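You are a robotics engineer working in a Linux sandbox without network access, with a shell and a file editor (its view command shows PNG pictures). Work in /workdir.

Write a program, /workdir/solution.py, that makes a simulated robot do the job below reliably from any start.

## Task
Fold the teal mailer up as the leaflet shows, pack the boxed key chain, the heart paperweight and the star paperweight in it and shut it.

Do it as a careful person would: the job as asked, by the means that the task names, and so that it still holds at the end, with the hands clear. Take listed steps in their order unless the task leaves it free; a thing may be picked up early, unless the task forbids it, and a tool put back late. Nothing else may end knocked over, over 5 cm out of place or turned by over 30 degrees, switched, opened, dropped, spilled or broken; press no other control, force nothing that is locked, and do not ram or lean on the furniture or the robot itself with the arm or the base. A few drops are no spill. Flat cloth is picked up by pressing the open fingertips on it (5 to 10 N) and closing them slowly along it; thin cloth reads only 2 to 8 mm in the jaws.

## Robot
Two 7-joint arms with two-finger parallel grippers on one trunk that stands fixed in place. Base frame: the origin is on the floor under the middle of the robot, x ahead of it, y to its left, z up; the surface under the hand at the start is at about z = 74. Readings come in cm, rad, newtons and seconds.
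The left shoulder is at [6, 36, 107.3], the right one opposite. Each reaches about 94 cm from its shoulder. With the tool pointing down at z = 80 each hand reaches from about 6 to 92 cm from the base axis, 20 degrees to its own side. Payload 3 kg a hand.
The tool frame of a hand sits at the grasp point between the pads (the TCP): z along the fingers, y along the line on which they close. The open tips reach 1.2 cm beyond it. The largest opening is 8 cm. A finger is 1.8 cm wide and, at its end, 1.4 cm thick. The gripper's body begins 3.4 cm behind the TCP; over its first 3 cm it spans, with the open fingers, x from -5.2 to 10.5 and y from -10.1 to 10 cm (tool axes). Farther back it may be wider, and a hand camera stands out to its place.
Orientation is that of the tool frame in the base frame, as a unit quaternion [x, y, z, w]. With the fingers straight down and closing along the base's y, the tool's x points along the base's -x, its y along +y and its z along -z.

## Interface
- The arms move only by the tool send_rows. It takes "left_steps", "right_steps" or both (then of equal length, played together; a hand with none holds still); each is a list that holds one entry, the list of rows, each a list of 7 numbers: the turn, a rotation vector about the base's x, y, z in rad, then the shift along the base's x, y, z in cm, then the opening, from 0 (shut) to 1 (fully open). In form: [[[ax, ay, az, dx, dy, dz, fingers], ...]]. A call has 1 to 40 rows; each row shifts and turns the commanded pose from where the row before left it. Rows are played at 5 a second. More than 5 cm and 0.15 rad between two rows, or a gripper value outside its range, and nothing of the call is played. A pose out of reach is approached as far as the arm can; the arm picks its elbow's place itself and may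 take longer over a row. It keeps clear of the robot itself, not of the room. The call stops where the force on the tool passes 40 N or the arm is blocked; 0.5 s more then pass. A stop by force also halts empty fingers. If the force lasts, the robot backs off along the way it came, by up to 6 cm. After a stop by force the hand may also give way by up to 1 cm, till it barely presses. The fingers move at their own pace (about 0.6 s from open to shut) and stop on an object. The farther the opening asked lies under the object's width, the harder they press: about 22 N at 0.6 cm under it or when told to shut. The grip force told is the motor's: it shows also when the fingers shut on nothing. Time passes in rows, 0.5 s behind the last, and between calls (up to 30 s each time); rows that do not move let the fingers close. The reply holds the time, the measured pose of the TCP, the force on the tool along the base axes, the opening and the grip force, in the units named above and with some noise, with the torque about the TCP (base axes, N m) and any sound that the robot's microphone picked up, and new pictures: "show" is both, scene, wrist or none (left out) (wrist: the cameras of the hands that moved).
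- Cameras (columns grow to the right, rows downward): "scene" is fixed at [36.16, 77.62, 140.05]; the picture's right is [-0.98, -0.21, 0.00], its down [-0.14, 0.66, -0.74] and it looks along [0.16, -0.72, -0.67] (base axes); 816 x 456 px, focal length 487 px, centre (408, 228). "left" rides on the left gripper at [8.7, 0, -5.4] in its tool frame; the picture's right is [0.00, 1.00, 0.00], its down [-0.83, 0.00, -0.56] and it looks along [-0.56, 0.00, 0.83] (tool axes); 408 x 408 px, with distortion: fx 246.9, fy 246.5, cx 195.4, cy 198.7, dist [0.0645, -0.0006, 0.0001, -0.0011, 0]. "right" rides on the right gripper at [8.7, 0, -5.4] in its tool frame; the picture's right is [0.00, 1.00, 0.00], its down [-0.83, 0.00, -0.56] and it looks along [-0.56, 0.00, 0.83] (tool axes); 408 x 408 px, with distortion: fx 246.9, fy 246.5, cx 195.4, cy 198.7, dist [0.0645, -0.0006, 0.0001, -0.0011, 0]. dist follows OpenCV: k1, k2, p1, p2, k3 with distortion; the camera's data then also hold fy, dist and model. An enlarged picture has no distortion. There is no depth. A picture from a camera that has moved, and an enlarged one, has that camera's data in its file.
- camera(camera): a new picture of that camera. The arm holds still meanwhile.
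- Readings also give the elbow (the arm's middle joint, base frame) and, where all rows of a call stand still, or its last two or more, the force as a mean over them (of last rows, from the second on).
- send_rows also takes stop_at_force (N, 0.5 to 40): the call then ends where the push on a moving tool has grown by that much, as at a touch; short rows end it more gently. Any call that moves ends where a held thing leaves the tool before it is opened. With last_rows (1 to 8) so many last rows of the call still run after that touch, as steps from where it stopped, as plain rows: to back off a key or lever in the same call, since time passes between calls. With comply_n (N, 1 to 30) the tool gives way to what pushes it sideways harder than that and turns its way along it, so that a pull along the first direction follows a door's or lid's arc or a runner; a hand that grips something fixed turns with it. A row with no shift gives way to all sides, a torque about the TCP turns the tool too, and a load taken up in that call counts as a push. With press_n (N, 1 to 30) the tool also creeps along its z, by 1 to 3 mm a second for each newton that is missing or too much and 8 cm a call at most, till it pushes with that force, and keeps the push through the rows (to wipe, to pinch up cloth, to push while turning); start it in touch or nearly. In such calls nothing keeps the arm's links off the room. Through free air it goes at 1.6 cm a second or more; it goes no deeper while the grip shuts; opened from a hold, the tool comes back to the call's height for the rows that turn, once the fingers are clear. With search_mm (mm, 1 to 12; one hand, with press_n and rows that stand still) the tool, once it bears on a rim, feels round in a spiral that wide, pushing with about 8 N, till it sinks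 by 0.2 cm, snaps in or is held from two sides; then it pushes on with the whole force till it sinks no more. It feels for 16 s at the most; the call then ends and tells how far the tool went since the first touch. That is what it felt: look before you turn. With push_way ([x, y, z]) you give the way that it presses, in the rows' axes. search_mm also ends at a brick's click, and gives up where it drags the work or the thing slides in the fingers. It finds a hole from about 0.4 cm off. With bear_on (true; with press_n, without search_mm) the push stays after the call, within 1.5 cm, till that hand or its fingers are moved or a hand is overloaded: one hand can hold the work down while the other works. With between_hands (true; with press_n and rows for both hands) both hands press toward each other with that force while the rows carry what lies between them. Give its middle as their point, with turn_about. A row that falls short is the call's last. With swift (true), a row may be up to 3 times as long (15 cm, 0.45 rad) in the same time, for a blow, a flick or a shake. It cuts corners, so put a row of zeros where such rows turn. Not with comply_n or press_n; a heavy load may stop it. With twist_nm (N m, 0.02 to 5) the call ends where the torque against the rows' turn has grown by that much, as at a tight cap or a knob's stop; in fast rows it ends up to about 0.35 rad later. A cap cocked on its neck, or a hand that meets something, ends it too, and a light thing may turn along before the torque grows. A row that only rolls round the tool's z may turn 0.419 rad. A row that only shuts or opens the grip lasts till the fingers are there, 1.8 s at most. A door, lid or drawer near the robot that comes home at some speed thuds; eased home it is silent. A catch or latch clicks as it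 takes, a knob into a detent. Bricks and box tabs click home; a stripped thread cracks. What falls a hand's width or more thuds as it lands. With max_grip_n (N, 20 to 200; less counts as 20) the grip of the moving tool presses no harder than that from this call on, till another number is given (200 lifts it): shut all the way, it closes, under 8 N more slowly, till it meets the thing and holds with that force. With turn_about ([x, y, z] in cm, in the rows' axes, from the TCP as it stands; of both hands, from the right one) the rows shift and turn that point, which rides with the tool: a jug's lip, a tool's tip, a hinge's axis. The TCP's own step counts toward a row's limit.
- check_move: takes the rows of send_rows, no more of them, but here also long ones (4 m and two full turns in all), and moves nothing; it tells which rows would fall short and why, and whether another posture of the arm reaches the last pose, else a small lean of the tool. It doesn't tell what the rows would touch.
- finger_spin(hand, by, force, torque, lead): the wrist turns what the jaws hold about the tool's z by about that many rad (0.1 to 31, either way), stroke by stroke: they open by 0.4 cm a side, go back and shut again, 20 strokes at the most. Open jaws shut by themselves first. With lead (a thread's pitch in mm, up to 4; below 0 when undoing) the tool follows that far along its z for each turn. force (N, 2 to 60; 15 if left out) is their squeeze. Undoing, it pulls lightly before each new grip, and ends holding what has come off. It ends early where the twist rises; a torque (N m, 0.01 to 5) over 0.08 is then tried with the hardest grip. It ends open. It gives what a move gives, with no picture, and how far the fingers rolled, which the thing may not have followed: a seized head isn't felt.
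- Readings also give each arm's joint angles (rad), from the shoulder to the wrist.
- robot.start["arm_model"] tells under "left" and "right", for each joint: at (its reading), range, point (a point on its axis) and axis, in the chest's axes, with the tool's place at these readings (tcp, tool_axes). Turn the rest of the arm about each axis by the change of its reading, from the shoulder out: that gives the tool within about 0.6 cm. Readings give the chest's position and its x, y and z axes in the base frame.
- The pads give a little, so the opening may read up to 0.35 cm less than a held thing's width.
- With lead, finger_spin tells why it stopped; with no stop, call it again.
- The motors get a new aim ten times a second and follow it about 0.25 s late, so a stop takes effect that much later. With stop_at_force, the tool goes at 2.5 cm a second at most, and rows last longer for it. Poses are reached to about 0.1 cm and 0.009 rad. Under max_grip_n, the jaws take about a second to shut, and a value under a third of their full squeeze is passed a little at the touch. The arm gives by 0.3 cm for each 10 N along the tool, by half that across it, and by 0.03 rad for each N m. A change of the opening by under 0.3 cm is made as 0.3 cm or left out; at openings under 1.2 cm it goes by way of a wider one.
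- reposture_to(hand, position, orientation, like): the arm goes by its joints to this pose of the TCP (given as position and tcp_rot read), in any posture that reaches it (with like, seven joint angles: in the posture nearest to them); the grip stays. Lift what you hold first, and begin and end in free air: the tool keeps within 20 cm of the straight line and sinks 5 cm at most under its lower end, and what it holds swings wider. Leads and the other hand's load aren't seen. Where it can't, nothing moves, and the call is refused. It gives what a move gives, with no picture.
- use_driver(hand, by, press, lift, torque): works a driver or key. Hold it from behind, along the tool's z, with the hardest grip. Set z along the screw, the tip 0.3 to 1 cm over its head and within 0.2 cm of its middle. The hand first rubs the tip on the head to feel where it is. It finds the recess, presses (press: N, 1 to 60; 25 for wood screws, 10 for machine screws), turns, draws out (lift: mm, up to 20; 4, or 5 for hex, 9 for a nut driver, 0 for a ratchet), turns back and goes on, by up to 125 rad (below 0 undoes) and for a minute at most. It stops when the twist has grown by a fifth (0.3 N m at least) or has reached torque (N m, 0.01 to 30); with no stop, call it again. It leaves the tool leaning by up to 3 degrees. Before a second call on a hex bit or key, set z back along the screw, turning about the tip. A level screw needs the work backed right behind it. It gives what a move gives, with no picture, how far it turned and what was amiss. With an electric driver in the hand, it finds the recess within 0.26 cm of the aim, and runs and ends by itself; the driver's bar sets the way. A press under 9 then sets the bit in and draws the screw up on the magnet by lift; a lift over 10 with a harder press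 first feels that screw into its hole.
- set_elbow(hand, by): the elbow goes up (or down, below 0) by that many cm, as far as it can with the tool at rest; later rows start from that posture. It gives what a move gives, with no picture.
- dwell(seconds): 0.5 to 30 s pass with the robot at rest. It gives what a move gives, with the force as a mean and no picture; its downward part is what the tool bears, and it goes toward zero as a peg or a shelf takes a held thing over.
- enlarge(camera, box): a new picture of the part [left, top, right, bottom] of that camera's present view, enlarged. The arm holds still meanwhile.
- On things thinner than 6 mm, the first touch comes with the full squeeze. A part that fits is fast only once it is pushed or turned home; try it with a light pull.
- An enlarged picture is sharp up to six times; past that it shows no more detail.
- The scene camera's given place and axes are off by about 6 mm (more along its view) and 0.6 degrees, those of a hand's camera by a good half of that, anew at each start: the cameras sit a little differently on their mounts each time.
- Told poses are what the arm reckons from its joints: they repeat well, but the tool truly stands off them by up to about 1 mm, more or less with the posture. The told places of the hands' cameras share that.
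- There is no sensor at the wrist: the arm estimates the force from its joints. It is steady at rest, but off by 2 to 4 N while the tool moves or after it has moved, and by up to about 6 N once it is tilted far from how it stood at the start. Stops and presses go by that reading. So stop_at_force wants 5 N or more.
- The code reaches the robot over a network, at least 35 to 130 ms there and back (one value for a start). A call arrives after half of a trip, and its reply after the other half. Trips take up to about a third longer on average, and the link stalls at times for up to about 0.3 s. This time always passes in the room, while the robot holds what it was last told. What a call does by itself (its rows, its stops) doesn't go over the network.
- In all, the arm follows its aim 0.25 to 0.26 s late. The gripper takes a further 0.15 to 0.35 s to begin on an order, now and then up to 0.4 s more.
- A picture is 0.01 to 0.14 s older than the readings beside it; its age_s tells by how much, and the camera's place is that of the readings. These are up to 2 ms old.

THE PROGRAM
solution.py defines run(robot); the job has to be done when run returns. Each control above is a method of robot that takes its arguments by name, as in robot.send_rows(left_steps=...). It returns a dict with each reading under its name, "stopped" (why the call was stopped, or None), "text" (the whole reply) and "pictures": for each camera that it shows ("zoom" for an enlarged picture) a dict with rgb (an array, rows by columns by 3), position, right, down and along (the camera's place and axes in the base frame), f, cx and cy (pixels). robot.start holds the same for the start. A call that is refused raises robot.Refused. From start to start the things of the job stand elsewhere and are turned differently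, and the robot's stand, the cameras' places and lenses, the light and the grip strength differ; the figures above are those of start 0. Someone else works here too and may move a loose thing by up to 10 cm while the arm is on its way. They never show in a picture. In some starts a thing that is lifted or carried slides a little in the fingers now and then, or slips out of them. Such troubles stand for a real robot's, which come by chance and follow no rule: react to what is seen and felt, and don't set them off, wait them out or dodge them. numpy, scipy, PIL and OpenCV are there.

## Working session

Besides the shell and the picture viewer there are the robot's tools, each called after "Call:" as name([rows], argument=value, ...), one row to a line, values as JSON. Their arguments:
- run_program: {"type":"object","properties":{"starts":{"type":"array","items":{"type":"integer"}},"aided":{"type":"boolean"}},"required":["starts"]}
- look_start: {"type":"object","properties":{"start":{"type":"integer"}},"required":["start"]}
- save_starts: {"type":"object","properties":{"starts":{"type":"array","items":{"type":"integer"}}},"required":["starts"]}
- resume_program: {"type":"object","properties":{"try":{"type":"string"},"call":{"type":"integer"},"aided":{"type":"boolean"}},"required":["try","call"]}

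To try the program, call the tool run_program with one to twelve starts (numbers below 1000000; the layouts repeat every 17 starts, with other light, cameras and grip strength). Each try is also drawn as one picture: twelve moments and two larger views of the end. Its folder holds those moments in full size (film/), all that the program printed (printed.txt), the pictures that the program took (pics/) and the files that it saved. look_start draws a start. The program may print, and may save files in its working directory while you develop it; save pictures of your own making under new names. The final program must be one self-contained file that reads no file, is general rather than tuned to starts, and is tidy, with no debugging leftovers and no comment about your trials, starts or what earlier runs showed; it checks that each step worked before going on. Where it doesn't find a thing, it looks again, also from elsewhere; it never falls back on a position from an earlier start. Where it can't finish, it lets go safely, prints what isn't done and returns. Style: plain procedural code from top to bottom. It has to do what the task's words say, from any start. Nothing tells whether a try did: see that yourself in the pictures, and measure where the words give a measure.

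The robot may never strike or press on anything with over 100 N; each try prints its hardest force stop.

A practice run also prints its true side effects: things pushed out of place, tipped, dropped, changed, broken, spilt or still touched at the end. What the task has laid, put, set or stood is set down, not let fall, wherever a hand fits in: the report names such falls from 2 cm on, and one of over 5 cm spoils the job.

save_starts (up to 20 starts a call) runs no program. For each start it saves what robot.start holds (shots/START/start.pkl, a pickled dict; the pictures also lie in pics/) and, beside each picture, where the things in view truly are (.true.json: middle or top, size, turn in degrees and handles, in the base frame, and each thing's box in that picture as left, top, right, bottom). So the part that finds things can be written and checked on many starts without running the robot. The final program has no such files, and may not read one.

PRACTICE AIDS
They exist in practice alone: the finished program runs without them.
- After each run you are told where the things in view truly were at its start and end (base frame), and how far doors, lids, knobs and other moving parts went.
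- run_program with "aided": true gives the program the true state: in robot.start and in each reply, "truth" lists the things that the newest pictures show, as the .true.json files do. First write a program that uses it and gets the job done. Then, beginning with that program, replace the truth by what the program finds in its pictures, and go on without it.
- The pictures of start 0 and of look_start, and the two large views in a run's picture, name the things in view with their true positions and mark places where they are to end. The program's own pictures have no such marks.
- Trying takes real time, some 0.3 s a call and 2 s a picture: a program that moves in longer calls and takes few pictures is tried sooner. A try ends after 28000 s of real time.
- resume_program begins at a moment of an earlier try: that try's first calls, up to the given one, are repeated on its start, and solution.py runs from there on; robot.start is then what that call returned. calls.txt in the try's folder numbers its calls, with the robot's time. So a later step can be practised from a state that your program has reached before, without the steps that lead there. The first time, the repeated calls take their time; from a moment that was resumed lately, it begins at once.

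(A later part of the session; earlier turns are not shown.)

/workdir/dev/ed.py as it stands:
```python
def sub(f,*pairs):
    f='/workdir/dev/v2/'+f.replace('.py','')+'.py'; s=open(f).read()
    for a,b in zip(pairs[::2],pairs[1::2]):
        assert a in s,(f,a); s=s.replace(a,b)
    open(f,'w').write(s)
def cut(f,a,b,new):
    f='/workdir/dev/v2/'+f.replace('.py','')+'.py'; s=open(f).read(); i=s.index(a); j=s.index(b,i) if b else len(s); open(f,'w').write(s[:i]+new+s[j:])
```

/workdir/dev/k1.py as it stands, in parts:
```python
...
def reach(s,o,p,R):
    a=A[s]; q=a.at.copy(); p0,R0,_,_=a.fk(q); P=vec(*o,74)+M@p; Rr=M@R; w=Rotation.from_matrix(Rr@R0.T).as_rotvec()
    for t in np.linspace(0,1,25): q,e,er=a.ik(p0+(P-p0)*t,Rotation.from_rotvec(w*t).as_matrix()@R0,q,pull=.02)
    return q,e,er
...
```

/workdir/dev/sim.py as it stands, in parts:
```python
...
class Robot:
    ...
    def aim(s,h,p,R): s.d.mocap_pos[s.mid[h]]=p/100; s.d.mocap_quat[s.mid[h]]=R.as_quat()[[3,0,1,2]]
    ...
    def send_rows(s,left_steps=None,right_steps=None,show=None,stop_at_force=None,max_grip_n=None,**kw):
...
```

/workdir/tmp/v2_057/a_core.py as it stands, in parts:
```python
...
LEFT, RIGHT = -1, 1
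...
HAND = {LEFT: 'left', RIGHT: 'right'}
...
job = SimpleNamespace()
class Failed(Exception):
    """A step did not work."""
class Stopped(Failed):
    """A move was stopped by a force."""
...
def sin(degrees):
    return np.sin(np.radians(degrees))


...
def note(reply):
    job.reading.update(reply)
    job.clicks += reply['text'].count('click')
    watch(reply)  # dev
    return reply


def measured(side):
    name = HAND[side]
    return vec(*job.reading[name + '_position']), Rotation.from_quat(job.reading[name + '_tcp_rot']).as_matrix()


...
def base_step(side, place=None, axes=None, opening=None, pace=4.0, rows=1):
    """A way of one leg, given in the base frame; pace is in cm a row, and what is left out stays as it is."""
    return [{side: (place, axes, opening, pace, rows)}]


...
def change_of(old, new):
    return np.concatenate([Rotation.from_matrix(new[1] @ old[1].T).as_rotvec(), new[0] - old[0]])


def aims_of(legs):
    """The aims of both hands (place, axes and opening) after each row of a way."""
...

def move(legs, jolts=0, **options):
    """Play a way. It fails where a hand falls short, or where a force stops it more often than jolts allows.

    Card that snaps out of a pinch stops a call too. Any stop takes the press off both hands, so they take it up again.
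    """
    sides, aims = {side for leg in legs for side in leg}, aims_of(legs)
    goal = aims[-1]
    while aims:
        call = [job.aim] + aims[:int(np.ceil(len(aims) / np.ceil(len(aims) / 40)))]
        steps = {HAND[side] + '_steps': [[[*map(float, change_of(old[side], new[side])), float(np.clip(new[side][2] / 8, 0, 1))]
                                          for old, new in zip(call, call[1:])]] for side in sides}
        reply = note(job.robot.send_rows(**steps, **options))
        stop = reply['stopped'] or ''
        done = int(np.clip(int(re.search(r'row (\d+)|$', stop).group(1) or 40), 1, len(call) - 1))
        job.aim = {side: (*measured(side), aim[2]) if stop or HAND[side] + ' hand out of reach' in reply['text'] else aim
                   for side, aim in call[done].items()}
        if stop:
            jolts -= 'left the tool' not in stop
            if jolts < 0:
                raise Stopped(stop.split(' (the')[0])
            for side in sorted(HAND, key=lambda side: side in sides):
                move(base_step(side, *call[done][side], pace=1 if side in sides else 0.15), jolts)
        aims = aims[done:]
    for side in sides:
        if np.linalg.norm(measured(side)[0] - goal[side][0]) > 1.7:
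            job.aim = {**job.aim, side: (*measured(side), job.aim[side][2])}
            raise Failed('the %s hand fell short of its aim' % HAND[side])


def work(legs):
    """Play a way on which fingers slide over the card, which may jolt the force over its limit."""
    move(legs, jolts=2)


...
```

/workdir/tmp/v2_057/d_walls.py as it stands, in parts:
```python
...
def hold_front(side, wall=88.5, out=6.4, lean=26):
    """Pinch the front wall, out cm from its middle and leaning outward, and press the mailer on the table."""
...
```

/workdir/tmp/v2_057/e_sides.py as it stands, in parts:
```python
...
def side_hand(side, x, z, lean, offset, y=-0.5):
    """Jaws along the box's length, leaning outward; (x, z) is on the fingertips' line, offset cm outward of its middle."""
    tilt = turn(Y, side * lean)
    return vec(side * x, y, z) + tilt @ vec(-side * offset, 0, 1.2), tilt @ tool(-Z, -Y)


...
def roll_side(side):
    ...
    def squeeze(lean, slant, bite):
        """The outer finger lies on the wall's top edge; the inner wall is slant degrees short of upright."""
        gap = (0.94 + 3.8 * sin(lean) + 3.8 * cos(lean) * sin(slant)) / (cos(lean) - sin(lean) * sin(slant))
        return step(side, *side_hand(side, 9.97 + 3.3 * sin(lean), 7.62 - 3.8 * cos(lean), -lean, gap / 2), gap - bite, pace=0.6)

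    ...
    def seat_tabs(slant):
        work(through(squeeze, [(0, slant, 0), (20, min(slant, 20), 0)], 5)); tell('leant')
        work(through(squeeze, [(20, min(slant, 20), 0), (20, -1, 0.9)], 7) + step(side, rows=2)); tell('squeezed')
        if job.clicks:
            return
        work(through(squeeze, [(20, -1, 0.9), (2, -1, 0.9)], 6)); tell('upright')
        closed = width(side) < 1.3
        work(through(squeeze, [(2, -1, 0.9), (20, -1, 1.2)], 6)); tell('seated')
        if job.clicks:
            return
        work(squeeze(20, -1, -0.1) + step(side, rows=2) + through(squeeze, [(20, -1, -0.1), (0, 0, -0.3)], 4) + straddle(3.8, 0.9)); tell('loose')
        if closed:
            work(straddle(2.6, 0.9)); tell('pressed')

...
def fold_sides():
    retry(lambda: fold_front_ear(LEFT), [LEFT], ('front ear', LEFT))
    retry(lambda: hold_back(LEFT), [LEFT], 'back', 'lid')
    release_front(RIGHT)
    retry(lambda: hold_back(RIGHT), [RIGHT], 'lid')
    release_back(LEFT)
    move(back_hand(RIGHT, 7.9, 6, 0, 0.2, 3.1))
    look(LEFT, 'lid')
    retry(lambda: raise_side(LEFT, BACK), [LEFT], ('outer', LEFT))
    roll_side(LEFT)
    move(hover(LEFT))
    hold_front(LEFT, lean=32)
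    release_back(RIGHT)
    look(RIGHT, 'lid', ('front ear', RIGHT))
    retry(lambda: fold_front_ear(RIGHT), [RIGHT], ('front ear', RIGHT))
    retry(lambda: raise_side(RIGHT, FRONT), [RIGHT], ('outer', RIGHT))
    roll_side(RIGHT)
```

```bash
cd /workdir; sed -n 125,140p dev/sim.py | cut -c1-330; grep -n "class Arm" -A32 dev/*.py | cut -c1-250 | head -50
```

```text
        mujoco.mj_step(s.m,d,5)
    def watch(s):
        d=s.d; f=np.zeros(6)
        for i in range(d.ncon):
            a,b=d.contact.geom[i]
            if s.ishand[a] or s.ishand[b]:
                if s.ishand[b]: a,b=b,a
                mujoco.mj_contactForce(s.m,d,i,f)
                if f[0]>.02: k=(s.gn[a].split('#')[0],s.gn[b].split('#')[0]); s.hits[k]=max(s.hits.get(k,0),f[0])
        B={h:a.balls(a.q) for h,a in s.arm.items()}; l,r=B['left'],B['right']
        s.low('arms',(np.linalg.norm(l[:,None,:3]-r[None,:,:3],axis=2)-l[:,None,3]-r[None,:,3]).min())
        for h,b in B.items():
            s.low(h[0]+' table',(b[:-11,2]-b[:-11,3]).min()-74); a=s.arm[h]; mg=np.minimum(a.q-a.rng[:,0],a.rng[:,1]-a.q); s.low(h[0]+' q%d'%(mg.argmin()+1),mg.min()*10)
            if s.leaf:
                t=s.leaf; u=Rot.from_euler('z',-t['yaw'],degrees=True).apply(b[:,:3]-[*t['centre'][:2],74]); w,dp,H=max(t['size'][:2])/2,min(t['size'][:2])/2,t['size'][2]
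                if t['size'][0]<t['size'][1]: u=u[:,[1,0,2]]
dev/sim.py:33:class Arm:
dev/sim.py-34-    def __init__(s,am,chest):
dev/sim.py-35-        s.at=np.array(am['at']); s.rng=np.array(am['range']); s.P=np.array(am['point'])+chest; s.A=np.array(am['axis']); s.A/=np.linalg.norm(s.A,axis=1)[:,None]
dev/sim.py-36-        s.tcp=np.array(am['tcp'])+chest; s.R0=Rot.from_matrix(np.array(am['tool_axes']).T).as_matrix()
dev/sim.py-37-        s.K=np.array([[[0,-a[2],a[1]],[a[2],0,-a[0]],[-a[1],a[0],0]] for a in s.A]); s.KK=s.K@s.K; s.q=s.at.copy()
dev/sim.py-38-    def fk(s,q):
dev/sim.py-39-        R=np.eye(3); t=np.zeros(3); P=np.zeros((7,3)); A=np.zeros((7,3)); d=q-s.at
dev/sim.py-40-        Q=np.eye(3)+np.sin(d)[:,None,None]*s.K+(1-np.cos(d))[:,None,None]*s.KK
dev/sim.py-41-        for i in range(7):
dev/sim.py-42-            P[i]=R@s.P[i]+t; A[i]=R@s.A[i]; R=R@Q[i]; t=P[i]-R@s.P[i]
dev/sim.py-43-        return R@s.tcp+t,R@s.R0,P,A
dev/sim.py-44-    def ik(s,p,R,q,it=12,pull=0.0):
dev/sim.py-45-        q=q.copy()
dev/sim.py-46-        for k in range(it):
dev/sim.py-47-            x,X,P,A=s.fk(q); e=np.r_[(p-x)/100,Rot.from_matrix(R@X.T).as_rotvec()*.3]
dev/sim.py-48-            if np.abs(e).max()<2e-4 and (k or not pull): break
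dev/sim.py-49-            J=np.vstack([np.cross(A,x-P).T/100,A.T*.3]); w=np.ones(7)
dev/sim.py-50-            for _ in range(3):
dev/sim.py-51-                Jw=J*w; G=Jw.T@np.linalg.inv(Jw@Jw.T+1e-4*np.eye(6)); dq=w*(G@e)
dev/sim.py-52-                if k==0 and pull: z=pull*(s.at-q)*w; dq+=z-w*(G@(J@z))
dev/sim.py-53-                dq*=min(1,.3/max(1e-9,np.abs(dq).max())); bad=(q+dq<s.rng[:,0])|(q+dq>s.rng[:,1])
dev/sim.py-54-                if not (bad&(w>0)).any(): break
dev/sim.py-55-                w[bad]=0
dev/sim.py-56-            q=np.clip(q+dq,*s.rng.T)
dev/sim.py-57-        x,X,P,A=s.fk(q); return q,np.linalg.norm(p-x),np.linalg.norm(Rot.from_matrix(R@X.T).as_rotvec())
dev/sim.py-58-    def balls(s,q):
dev/sim.py-59-        x,X,P,A=s.fk(q); z=X[:,2]; B=[]
dev/sim.py-60-        seg=lambda a,b,r,n:[B.append([*(a+(b-a)*t),r]) for t in np.linspace(0,1,n)]
dev/sim.py-61-        seg(P[0],P[2],7,4); seg(P[3]-A[3]*5,P[3]+A[3]*5,7,2); f=A[4]*np.sign(A[4]@(P[4]-P[3]))
dev/sim.py-62-        seg(P[4]-f*28,P[4]-f*10,6,4); seg(P[5]-A[5]*2,P[5]+A[5]*2,5.5,2); seg(x-z*25,x-z*13,5,4)
dev/sim.py-63-        for y in (-7,-3.5,0,3.5,7): B.append([*(x+X@[0,y,-6.6]),3.3])
dev/sim.py-64-        B.append([*(x+X@[8.5,0,-6]),2.7]); B.append([*(x+X@[0,0,-1]),1.8])
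dev/sim.py-65-        return np.array(B)
```

```bash
cd /workdir; ls runs/057_start37/pics | sed -n '1,400p' | grep -n scene | awk -F: '{print $2}' | grep png | tr '\n' ' ' | cut -c1-1500; cat dev/sheet.py
```

```text
000_scene.png 076_scene.png 091_scene.png 104_scene.png 114_scene.png 119_scene.png 121_scene.png 124_scene.png 129_scene.png 131_scene.png 141_scene.png 146_scene.png 148_scene.png 150_scene.png 152_scene.png 155_scene.png 162_scene.png 167_scene.png 169_scene.png 173_scene.png 175_scene.png 178_scene.png 181_scene.png 183_scene.png 186_scene.png 193_scene.png 196_scene.png 198_scene.png 200_scene.png 206_scene.png 208_scene.png 210_scene.png 212_scene.png 214_scene.png 216_scene.png 218_scene.png 220_scene.png 225_scene.png 231_scene.png 233_scene.png 238_scene.png 241_scene.png 243_scene.png 245_scene.png 251_scene.png 253_scene.png 255_scene.png 257_scene.png 259_scene.png 261_scene.png 263_scene.png 265_scene.png 269_scene.png 274_scene.png 276_scene.png 281_scene.png 286_scene.png 291_scene.png 293_scene.png 298_scene.png 300_scene.png 302_scene.png 324_scene.png 326_scene.png 343_scene.png 345_scene.png 362_scene.png 364_scene.png 384_scene.png 387_scene.png 390_scene.png 392_scene.png 395_scene.png 398_scene.png 
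import sys,glob,os
from PIL import Image,ImageDraw
# usage: sheet.py run cols width name...
run=sorted(glob.glob(f'/workdir/runs/{sys.argv[1]}*'))[-1]; cols=int(sys.argv[2]); w=int(sys.argv[3])
fs=[]
for n in sys.argv[4:]:
    g=sorted(glob.glob(f'{run}/pics/{n}*.png')+glob.glob(f'{run}/{n}*.png'))
    fs+=g
ims=[Image.open(f).convert('RGB') for f in fs]
ims=[i.resize((w,int(w*i.size[1]/i.size[0])),Image.LANCZOS) for i in ims]
rows=[ims[i:i+cols] for i in range(0,len(ims),cols)]
Wd=Image.new('RGB',(w*cols,sum(max(i.size[1] for i in r) for r in rows)));y=0;k=0
for r in rows:
    for j,i in enumerate(r):
        ImageDraw.Draw(i).text((3,3),os.path.basename(fs[k]),fill=(255,0,0));k+=1
        Wd.paste(i,(j*w,y))
    y+=max(i.size[1] for i in r)
Wd.save('/workdir/tmp/a.png');print(len(fs),Wd.size)
```

```bash
cd /workdir; python dev/sheet.py 057_start37 2 600 241_scene 245_scene
```

```text
2 (1200, 335)
```

View /workdir/tmp/a.png

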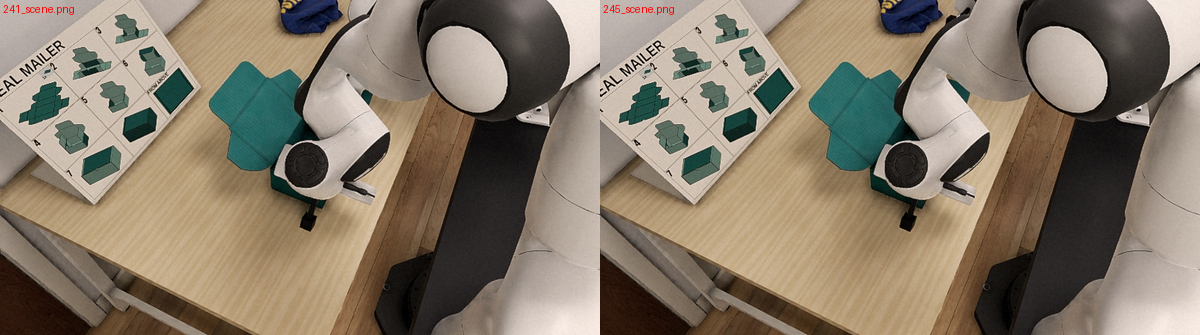

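```bash
cd /workdir/dev; python - <<'E'
from ed import *
cut('a_core','def move(legs','def work(','''def adopt_measured(sides):
    job.aim = {side: (*measured(side), aim[2]) if side in sides else aim for side, aim in job.aim.items()}


def move(legs, jolts=0, **options):
    """Play a way. It fails where a hand falls well short, or where a force stops it more often than jolts allows.

    Card that snaps out of a pinch stops a call too. Any stop takes the press off both hands, so they take it up again.
    """
    sides, aims, short = {side for leg in legs for side in leg}, aims_of(legs), set()
    while aims:
        call = [job.aim] + aims[:int(np.ceil(len(aims) / np.ceil(len(aims) / 40)))]
        steps = {HAND[side] + '_steps': [[[*map(float, change_of(old[side], new[side])), float(np.clip(new[side][2] / 8, 0, 1))]
                                          for old, new in zip(call, call[1:])]] for side in sides}
        reply = note(job.robot.send_rows(**steps, **options))
        stop, limit = reply['stopped'] or '', ''.join(re.findall(r'\\w+ hand out of reach.*', reply['text']))
        done = int(np.clip(int(re.search(r'row (\\d+)|$', stop + limit).group(1) or 40), 1, len(call) - 1))
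        job.aim, aims = call[done], aims[done:]
        short |= {side for side in sides if HAND[side] + ' hand' in limit}
        if stop:
            adopt_measured(HAND)
            jolts -= 'left the tool' not in stop
            if jolts < 0:
                raise Stopped(re.split(r' \\(the|;', stop)[0])
            for side in sorted(HAND, key=lambda side: side in sides):
                move(base_step(side, *call[done][side], pace=1 if side in sides else 0.15), jolts)
        for side in sides:
            if np.linalg.norm(measured(side)[0] - call[done][side][0]) > 1.7:
                adopt_measured(short | {side})
                raise Failed('the %s hand fell short of its aim' % HAND[side])
    adopt_measured(short)


''')
sub('e_sides',"side_hand(side, 9.97 + 3.3 * sin(lean), 7.62","side_hand(side, 9.97 + 3 * sin(lean), 7.62",
"[(0, slant, 0), (20, min(slant, 20), 0)], 5)","[(0, slant, 0), (15, min(slant, 23), 0)], 5)",
"[(20, min(slant, 20), 0), (20, -1, 0.9)], 7)","[(15, min(slant, 23), 0), (20, -1, 0.9)], 7)",
"hold_front(LEFT, lean=32)","hold_front(LEFT, lean=35)")
E
(GRIP=18 timeout 560 python tv.py 5 3 3 > ../tmp/r5.txt 2>&1); grep -v '^  v0 [shb]' ../tmp/r5.txt | grep -A100 'let go' | cut -c1-150 | sed 's/R.palm>r lid wing:. R.bracket>r lid wing:.//'; grep -B3 -A3 "not in the jaws" ../runs/057_start30/log.txt | cut -c1-150;  grep -B3 -A6 "Trying again, as stopped" ../runs/057_start40/log.txt | cut -c1-150
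```

```text
#24 245 let go: d 0.1,0.1,0.2 -0/0 | lo49 lt1 li1 | L 0,0,0 w3.80 R 2,0,2 w0.72 
  v0 q0.94 d 0.2,-0.0,0.2 -0/0 lo49/48
#29 255 180: d 0.0,0.2,0.2 -1/0 | lid-64 lo88 lt81 li17 | L 0,0,4 w3.83 R 2,0,1 w0.71  L.shank>l inner wall:
#30 257 down: d -0.0,0.2,0.2 -1/0 | lbe90 lo89 lt96 li50 | L 1,-0,2 w3.82 R 1,-0,1 w0.71 
#31 258 leant: d -0.1,0.2,0.2 -1/0 | lbe92 li59 | L -1,-0,2 w3.94 R 1,-0,1 w0.71  L.shank>l outer wall:2
#32 261 squeezed: d -0.0,0.2,0.1 -1/0 | lbe90 lt76 li104 | L -3,-1,4 w1.86 R 2,1,0 w0.71  L.shank>l outer wa
#33 262 upright: d -0.1,0.2,0.2 -1/0 |  | L -1,-1,0 w0.89 R 1,1,-0 w0.71  L.shank>l outer wall:7
    heard: click, click
#34 264 seated: d -0.0,0.2,0.1 -1/0 | lt90 li90 | L -3,-1,3 w1.75 R 2,1,-0 w0.71  L.shank>l outer wall:17
#35 268 home: d -0.1,0.2,0.2 -1/0 | rw16 | L 0,0,26 w3.20 R 1,0,1 w0.70  L.palm>l wall top:11
#36 270 off: d -0.1,0.2,0.2 -1/0 |  | L 0,0,0 w3.20 R 1,-0,1 w0.70 
  v0 q0.95 d 0.0,-0.1,0.2 -0/0 lo91/90 lid-65/-63 lw23/22
#40 278 holds: d -0.0,0.1,0.2 -1/0 | B84 lid-62 | L 2,1,13 w0.28 R -0,-1,-0 w0.70 
  v0 q0.95 d -0.1,-0.0,0.2 0/0 lid-58/-55 rfe-36/-29
#45 293 ear in: d -0.1,0.2,0.2 0/0 | lid-56 rfe161 rbe99 rw4 | L 0,1,9 w0.28 R 1,1,0 w-0.21 R.palm>r lid wing:1 R.shank>r front ear:2
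#46 295 ear free: d -0.1,0.2,0.2 0/0 | rfe95 | L 0,2,9 w0.28 R 0,0,0 w-0.21 
  v0 q0.97 d -0.2,-0.1,0.2 0/0 rfe90/95
#50 301 lifted: d -0.2,0.8,2.9 0/23 | rfe93 ro-2 | L 0,-0,-1 w0.28 R -0,0,1 w6.51 
#52 306 down: d -0.3,0.2,0.2 1/0 | lid-58 rbe97 ro13 rt8 ri8 | L -0,0,8 w0.28 R 0,-0,-0 w6.51 R.shank>r inner wall:3
#53 310 upright: d -0.3,0.2,0.1 1/0 | rfe91 ro89 | L 0,0,8 w0.28 R 0,-0,0 w6.51 
#54 313 let go: d -0.3,0.2,0.2 1/0 | ro49 rt0 ri0 | L 0,0,7 w0.28 R 0,0,0 w3.80 
  v0 q0.84 d -0.3,0.0,0.2 -0/0 ro49/48
#59 323 180: d -0.4,0.1,0.1 1/0 | ro88 rt82 ri16 | L -2,0,6 w0.28 R -0,-0,4 w3.84 R.shank>r inner wall:3
#60 325 down: d -0.4,0.1,0.1 1/0 | lid-56 rfe90 rbe90 rt93 ri58 | L -3,0,5 w0.28 R -1,-0,1 w3.83 
#61 326 leant: d -0.3,0.1,0.1 1/0 | ri67 | L -1,0,5 w0.28 R -1,0,1 w3.90 
#62 329 squeezed: d -0.2,0.1,0.1 0/0 | ro90 rt80 ri100 | L 1,0,5 w0.28 R -4,-1,3 w1.86 R.shank>r outer wall:6
#63 330 upright: d -0.1,0.1,0.2 0/0 |  | L 2,1,5 w0.28 R -4,-1,-1 w0.90 R.shank>r outer wall:6
    heard: click, click
#64 332 seated: d -0.1,0.1,0.1 0/0 | rt90 ri90 | L 4,1,4 w0.28 R -1,-1,4 w1.75 R.shank>r outer wall:8
#65 336 home: d -0.1,0.0,0.1 -0/0 |  | L 2,0,4 w0.28 R 0,-0,26 w3.20 R.palm>r wall top:13
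#66 338 off: d -0.1,0.0,0.2 -0/0 |  | L 2,0,4 w0.28 R 0,0,0 w3.20 
    scan ('wing', 1) 10 gain 3.7
  v0 q1.00 d -0.0,-0.1,0.2 0/0 ro91/90 lid-59/-56 rw2/4
  v39 box 0.94 e0.1,-0.1 -2; sta 0.87 e0.1,-0.2 1; hea 0.87 e-0.0,0.3 3
  v40 box 0.94 e0.0,-0.1 1; sta 0.79 e-0.2,0.0 1
#281 521 gripped: d -0.3,-0.2,0.1 -0/0 |  | L -0,-0,-0 w8.00 R -1,1,0 w3.12 
Trying again, as the boxed key chain is not in the jaws.
#282 521 RETRY: d -0.3,-0.2,0.1 -0/0 |  | L -0,-0,-0 w8.00 R -1,1,0 w3.12 
  v41 q0.95 d -0.3,-0.2,0.1 -1/0 lid-54/-57 tuck65/64
    covered 0.0
  v43 hea 0.86 e0.3,-0.2 -1; sta 0.84 e-0.1,0.3 4
  v44 hea 0.93 e0.1,-0.2 -7
    stopped in row 4 (right hand): the force on the tool changed by as much as was asked; the commanded pose now lies on the row's line, as far along 
Trying again, as stopped in row 4 (right hand): the force on the tool changed by as much as was asked; the commanded pose now lies on the row's line, 
#317 546 RETRY: d -0.2,-0.0,0.1 1/0 |  | L -0,-1,-0 w8.01 R 1,1,1 w6.79 
  v45 q0.96 d -0.2,-0.0,0.1 1/0 lid-54/-57 tuck64/63
    covered 46.8
  v47 hea 0.87 e0.4,-0.1 1; sta 0.84 e-0.1,0.3 4
  v48 hea 0.90 e0.3,0.0 -2
#330 564 gripped: d -0.2,-0.0,0.1 1/0 |  | L -0,-1,-0 w8.01 R -1,1,-0 w4.27 
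```

```bash
cd /workdir; ls dev/v2; wc -l dev/v2/*; cat dev/v2/build.sh; cat dev/v2/z_dev.py
```

```text
a_core.py
b_see.py
build.sh
c_look.py
d_walls.py
e_sides.py
f_lid.py
g_run.py
z_dev.py
  227 dev/v2/a_core.py
  188 dev/v2/b_see.py
    1 dev/v2/build.sh
  200 dev/v2/c_look.py
  222 dev/v2/d_walls.py
  150 dev/v2/e_sides.py
  180 dev/v2/f_lid.py
   34 dev/v2/g_run.py
   67 dev/v2/z_dev.py
 1269 total
cd /workdir/dev/v2; cat [a-g]_*.py z_dev.py > /workdir/solution.py; [ -n "$1" ] && echo "$1" >> /workdir/solution.py; python -m py_compile /workdir/solution.py


import pickle
STAGES = 9
SHORT = {'front wall': 'F', 'back wall': 'B', 'lid': 'lid', 'tuck flap': 'tuck', 'front ear': 'fe', 'back ear': 'be', 'lid wing': 'w', 'outer wall': 'o', 'wall top': 't', 'inner wall': 'i'}
LONG = {'front': 'front wall', 'back': 'back wall', 'lid': 'lid', 'tuck': 'tuck flap', 'front ear': 'front ear', 'back ear': 'back ear', 'wing': 'lid wing', 'outer': 'outer wall', 'top': 'wall top', 'inner': 'inner wall'}
dev = SimpleNamespace(calls=0, truth={}, fresh={}, told={}, views=0)
is_sim = lambda: type(job.robot).__module__ == 'sim'
long_name = lambda n: LONG[n] if isinstance(n, str) else HAND[n[1]] + ' ' + LONG[n[0]]
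short_name = lambda n: SHORT.get(n) or n[0] + SHORT[n.split(' ', 1)[1]]


def print(*a, **k):
    import builtins
    if is_sim() or type(job.robot).__name__ == 'Fake': return builtins.print(*a, **k)
    if str(a[0]).startswith(('not done', 'Trying', 'Stopped')): builtins.print('#%d' % dev.calls, *a)
    with open('log.txt', 'a') as f: builtins.print(*a, file=f)


def watch(reply):
    dev.calls += 1
    text = ' / '.join(l[:200] for l in reply.get('text', '').split('\n') if l and 'joints allow' not in l and not l.startswith(('left_', 'right_', 'time_s', 'chest', 'taken', 'truth', 'stops so far')))
    if text: print('   ', text)
    if reply.get('pictures') or is_sim():
        dev.fresh = {t['name'].replace('teal mailer ', ''): t for t in reply.get('truth') or []}
        dev.truth.update(dev.fresh)


def keep_view(view, picture):
    if is_sim(): return
    dev.views += 1
    state = {k: v for k, v in vars(job).items() if k not in ('robot', 'reading')}
    reading = {k: v for k, v in job.reading.items() if k not in ('pictures', 'arm_model', 'text', 'truth')}
    picture = dict(picture, rgb=cv2.imencode('.png', picture['rgb'])[1])
    pickle.dump((view.side, picture, reading, state, dev.fresh, dev.calls), open('view%02d.pkl' % dev.views, 'wb'))


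def offset():
    m = dev.truth.get('teal mailer')
    if not m: return ''
    d = turn(Z, -job.yaw) @ (vec(*m['centre']) - job.origin)
    return 'd %.1f,%.1f,%.1f %.0f/%d' % (*d, wrap(m['yaw'] - job.yaw), m.get('tilt', 0))


def seen(quality, creases):
    true = lambda n: '%.0f' % dev.fresh[long_name(n)]['now'] if long_name(n) in dev.fresh else '?'
    print('  v%d q%.2f' % (dev.views, quality), offset() if 'teal mailer' in dev.fresh else 'at %.1f,%.1f %.1f' % (*job.origin[:2], job.yaw), ' '.join('%s%.0f/%s' % (short_name(long_name(n)), job.angle[n], true(n)) for n in creases))


def things_seen(found):
    def err(n, p, yaw):
        t = dev.fresh.get(n)
        return '%.1f,%.1f %.0f' % (*p[:2], yaw) if not t else 'e%.1f,%.1f %.0f' % (*(p[:2] - t['centre'][:2]), wrap(yaw - t['yaw'] - 90 * (n[0] == 'b'), THINGS[n][1]))
    print('  v%d' % dev.views, '; '.join('%s %.2f %s' % (n[:3], q, err(n, p, yaw)) for n, (q, p, yaw) in found.items()))


def tell(tag, picture=1, **view):
    if picture and not is_sim() and 'truth' in job.robot.start:
        note(job.robot.camera(camera='scene'))
    if not is_sim(): pickle.dump({k: v for k, v in vars(job).items() if k not in ('robot', 'reading')}, open('state%03d.pkl' % dev.calls, 'wb'))
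    now = {short_name(n): t['now'] for n, t in dev.truth.items() if 'now' in t}
    ch = {n: a for n, a in now.items() if abs(a - dev.told.get(n, 0)) > 1.5}
    dev.told.update(ch)
    F = ' '.join('%s %s w%.2f' % (HAND[s][0].upper(), ','.join('%.0f' % f for f in turn(Z, -job.yaw) @ job.reading[HAND[s] + '_ft_force']), width(s)) for s in HAND)
    print('#%d' % dev.calls, '%3.0f %s: %s |' % (job.reading['time_s'], tag, offset()), ' '.join('%s%.0f' % x for x in ch.items()), '|', F, job.robot.report() if is_sim() else '')
    if is_sim() and getattr(job.robot, 'film', False):
        job.robot.snap(tag, **{**job.robot.view, **view})
```

```bash
cd /workdir; cat dev/v2/a_core.py
```

```text
"""Fold the teal mailer, pack the three things in it and shut it.

Lengths are in cm and angles in degrees. Places are given in the mailer's frame: the origin is on the table under the
middle of its base, X runs along its length, Y toward the lid and Z up. A side is -1 (left) or 1 (right), for the hands
as well as for the mailer's parts; an end is -1 (front) or 1 (back).
"""
import re
from types import SimpleNamespace

import cv2
import numpy as np
from scipy.ndimage import map_coordinates
from scipy.optimize import least_squares
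from scipy.spatial.transform import Rotation

LEFT, RIGHT = -1, 1
FRONT, BACK = -1, 1
HAND = {LEFT: 'left', RIGHT: 'right'}
X, Y, Z = np.eye(3)
TABLE = 74.0
RIGHT_SHOULDER = np.array([6, -36, 107.3])
HALF = 0.145  # half the card's thickness
GRIP_HEIGHT = 1.9  # of the grasp point over what a thing lies on
WORK_PLACE, WORK_YAW = np.array([48.0, 10.0, TABLE]), -90.0  # where both hands reach all round the mailer

job = SimpleNamespace()


class Failed(Exception):
    """A step did not work."""


class Stopped(Failed):
    """A move was stopped by a force."""


# ---------------------------------------------------------------- geometry

def vec(*parts):
    return np.array(parts, float)


def unit(v):
    return v / np.linalg.norm(v)


def sin(degrees):
    return np.sin(np.radians(degrees))


def cos(degrees):
    return np.cos(np.radians(degrees))


def wrap(degrees, period=360):
    return (degrees + period / 2) % period - period / 2


def turn(axis, degrees):
    return cv2.Rodrigues(unit(axis) * np.radians(degrees))[0]


def tool(along, camera):
    """Tool axes with the fingers pointing along one way and the camera on the given side."""
    z = unit(along)
    x = unit(camera - z * (z @ camera))
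    return np.column_stack([x, np.cross(z, x), z])


def between(keys, count):
    """Evenly spaced values from key to key, without the first key."""
    keys = np.array(keys, float)
    return [a + (b - a) * k / count for a, b in zip(keys, keys[1:]) for k in range(1, count + 1)]


# ---------------------------------------------------------------- motion

def note(reply):
    job.reading.update(reply)
    job.clicks += reply['text'].count('click')
    watch(reply)  # dev
    return reply


def measured(side):
    name = HAND[side]
    return vec(*job.reading[name + '_position']), Rotation.from_quat(job.reading[name + '_tcp_rot']).as_matrix()


def width(side):
    return job.reading[HAND[side] + '_grip_width']


def lift_on(side):
    """The upward force on a hand."""
    return job.reading[HAND[side] + '_ft_force'][2]


def aim_of(side):
    """The commanded pose of a hand in the mailer's frame."""
    place, axes, _ = job.aim[side]
    frame = turn(Z, job.yaw)
    return frame.T @ (place - job.origin), frame.T @ axes


def base_step(side, place=None, axes=None, opening=None, pace=4.0, rows=1):
    """A way of one leg, given in the base frame; pace is in cm a row, and what is left out stays as it is."""
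    return [{side: (place, axes, opening, pace, rows)}]


def step(side, place=None, axes=None, opening=None, pace=4.0, rows=1):
    """A way of one leg, given in the mailer's frame."""
    frame = turn(Z, job.yaw)
    return base_step(side, None if place is None else job.origin + frame @ place,
                     None if axes is None else frame @ axes, opening, pace, rows)


def through(leg, keys, count):
    """The way that a function of some values gives while they go from key to key."""
    return sum((leg(*values) for values in between(keys, count)), [])


def both(first, second):
    """Two ways played at the same time, leg by leg."""
    count = max(len(first), len(second))
    return [{**a, **b} for a, b in zip(first + [{}] * count, second + [{}] * count)][:count]


def change_of(old, new):
    return np.concatenate([Rotation.from_matrix(new[1] @ old[1].T).as_rotvec(), new[0] - old[0]])


def aims_of(legs):
    """The aims of both hands (place, axes and opening) after each row of a way."""
    aims = [job.aim]
    for leg in legs:
        old, change, opening, count = aims[-1], {}, {}, 1
        for side in HAND:
            *new, pace, least = leg.get(side, (None, None, None, 1, 1))
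            new = [a if b is None else b for a, b in zip(old[side], new)]
            change[side], opening[side] = change_of(old[side], new), new[2]
            count = max(count, least, int(np.ceil(max(np.linalg.norm(change[side][:3]) / 0.145, np.linalg.norm(change[side][3:]) / pace))))
        aims += [{side: (old[side][0] + change[side][3:] * part, cv2.Rodrigues(change[side][:3] * part)[0] @ old[side][1], opening[side])
                  for side in HAND} for part in np.arange(1, count + 1) / count]
    return aims[1:]


def adopt_measured(sides):
    job.aim = {side: (*measured(side), aim[2]) if side in sides else aim for side, aim in job.aim.items()}


def move(legs, jolts=0, **options):
    """Play a way. It fails where a hand falls well short, or where a force stops it more often than jolts allows.

    Card that snaps out of a pinch stops a call too. Any stop takes the press off both hands, so they take it up again.
    """
    sides, aims, short = {side for leg in legs for side in leg}, aims_of(legs), set()
    while aims:
        call = [job.aim] + aims[:int(np.ceil(len(aims) / np.ceil(len(aims) / 40)))]
        steps = {HAND[side] + '_steps': [[[*map(float, change_of(old[side], new[side])), float(np.clip(new[side][2] / 8, 0, 1))]
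                                          for old, new in zip(call, call[1:])]] for side in sides}
        reply = note(job.robot.send_rows(**steps, **options))
        stop, limit = reply['stopped'] or '', ''.join(re.findall(r'\w+ hand out of reach.*', reply['text']))
        done = int(np.clip(int(re.search(r'row (\d+)|$', stop + limit).group(1) or 40), 1, len(call) - 1))
        job.aim, aims = call[done], aims[done:]
        short |= {side for side in sides if HAND[side] + ' hand' in limit}
        if stop:
            adopt_measured(HAND)
            jolts -= 'left the tool' not in stop
            if jolts < 0:
                raise Stopped(re.split(r' \(the|;', stop)[0])
            for side in sorted(HAND, key=lambda side: side in sides):
                move(base_step(side, *call[done][side], pace=1 if side in sides else 0.15), jolts)
        for side in sides:
            if np.linalg.norm(measured(side)[0] - call[done][side][0]) > 1.7:
                adopt_measured(short | {side})
                raise Failed('the %s hand fell short of its aim' % HAND[side])
    adopt_measured(short)


def work(legs):
    """Play a way on which fingers slide over the card, which may jolt the force over its limit."""
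    move(legs, jolts=2)


def trim_aim(side):
    """After a stop the commanded pose is known only roughly; in free air the measured pose corrects it."""
    place, axes, opening = job.aim[side]
    error, play = change_of(job.aim[side], measured(side)), np.repeat([0.009, 0.14], 3)
    error -= np.clip(error, -play, play)
    job.aim = {**job.aim, side: (place + error[3:], cv2.Rodrigues(error[:3])[0] @ axes, opening)}


def need(condition, complaint):
    if not condition:
        raise Failed(complaint)


def lower(leg, force=10):
    """Lower a thing till it is there or bears on something."""
    try:
        move(leg, stop_at_force=force)
    except Stopped:
        pass


def bear_down(side, force):
    """Lower a hand that is just over the mailer till it presses it on the table with about that force."""
    free = lift_on(side)
    for _ in range(10):
        lack = force - (lift_on(side) - free)
        if lack < 3:
            return
        move(step(side, aim_of(side)[0] - Z * lack / 90, pace=0.1))
    raise Failed('the %s hand does not bear on the mailer' % HAND[side])


def back_off(side):
    """Set down what is carried, let go, and draw the hand back along its fingers and up."""
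    job.holders.discard(side)
    place, axes = measured(side)
    if width(side) > max(3, job.aim[side][2] + 0.8):
        lower(base_step(side, vec(*place[:2], TABLE + GRIP_HEIGHT), axes, pace=0.5))
        place, axes = measured(side)
    clear = place - axes[:, 2] * 5
    move(base_step(side, place + Z * 0.2, axes, min(8, width(side) + 2), rows=3))
    move(base_step(side, clear, pace=1.5) + base_step(side, clear + Z * max(0, TABLE + 17 - clear[2])))
```

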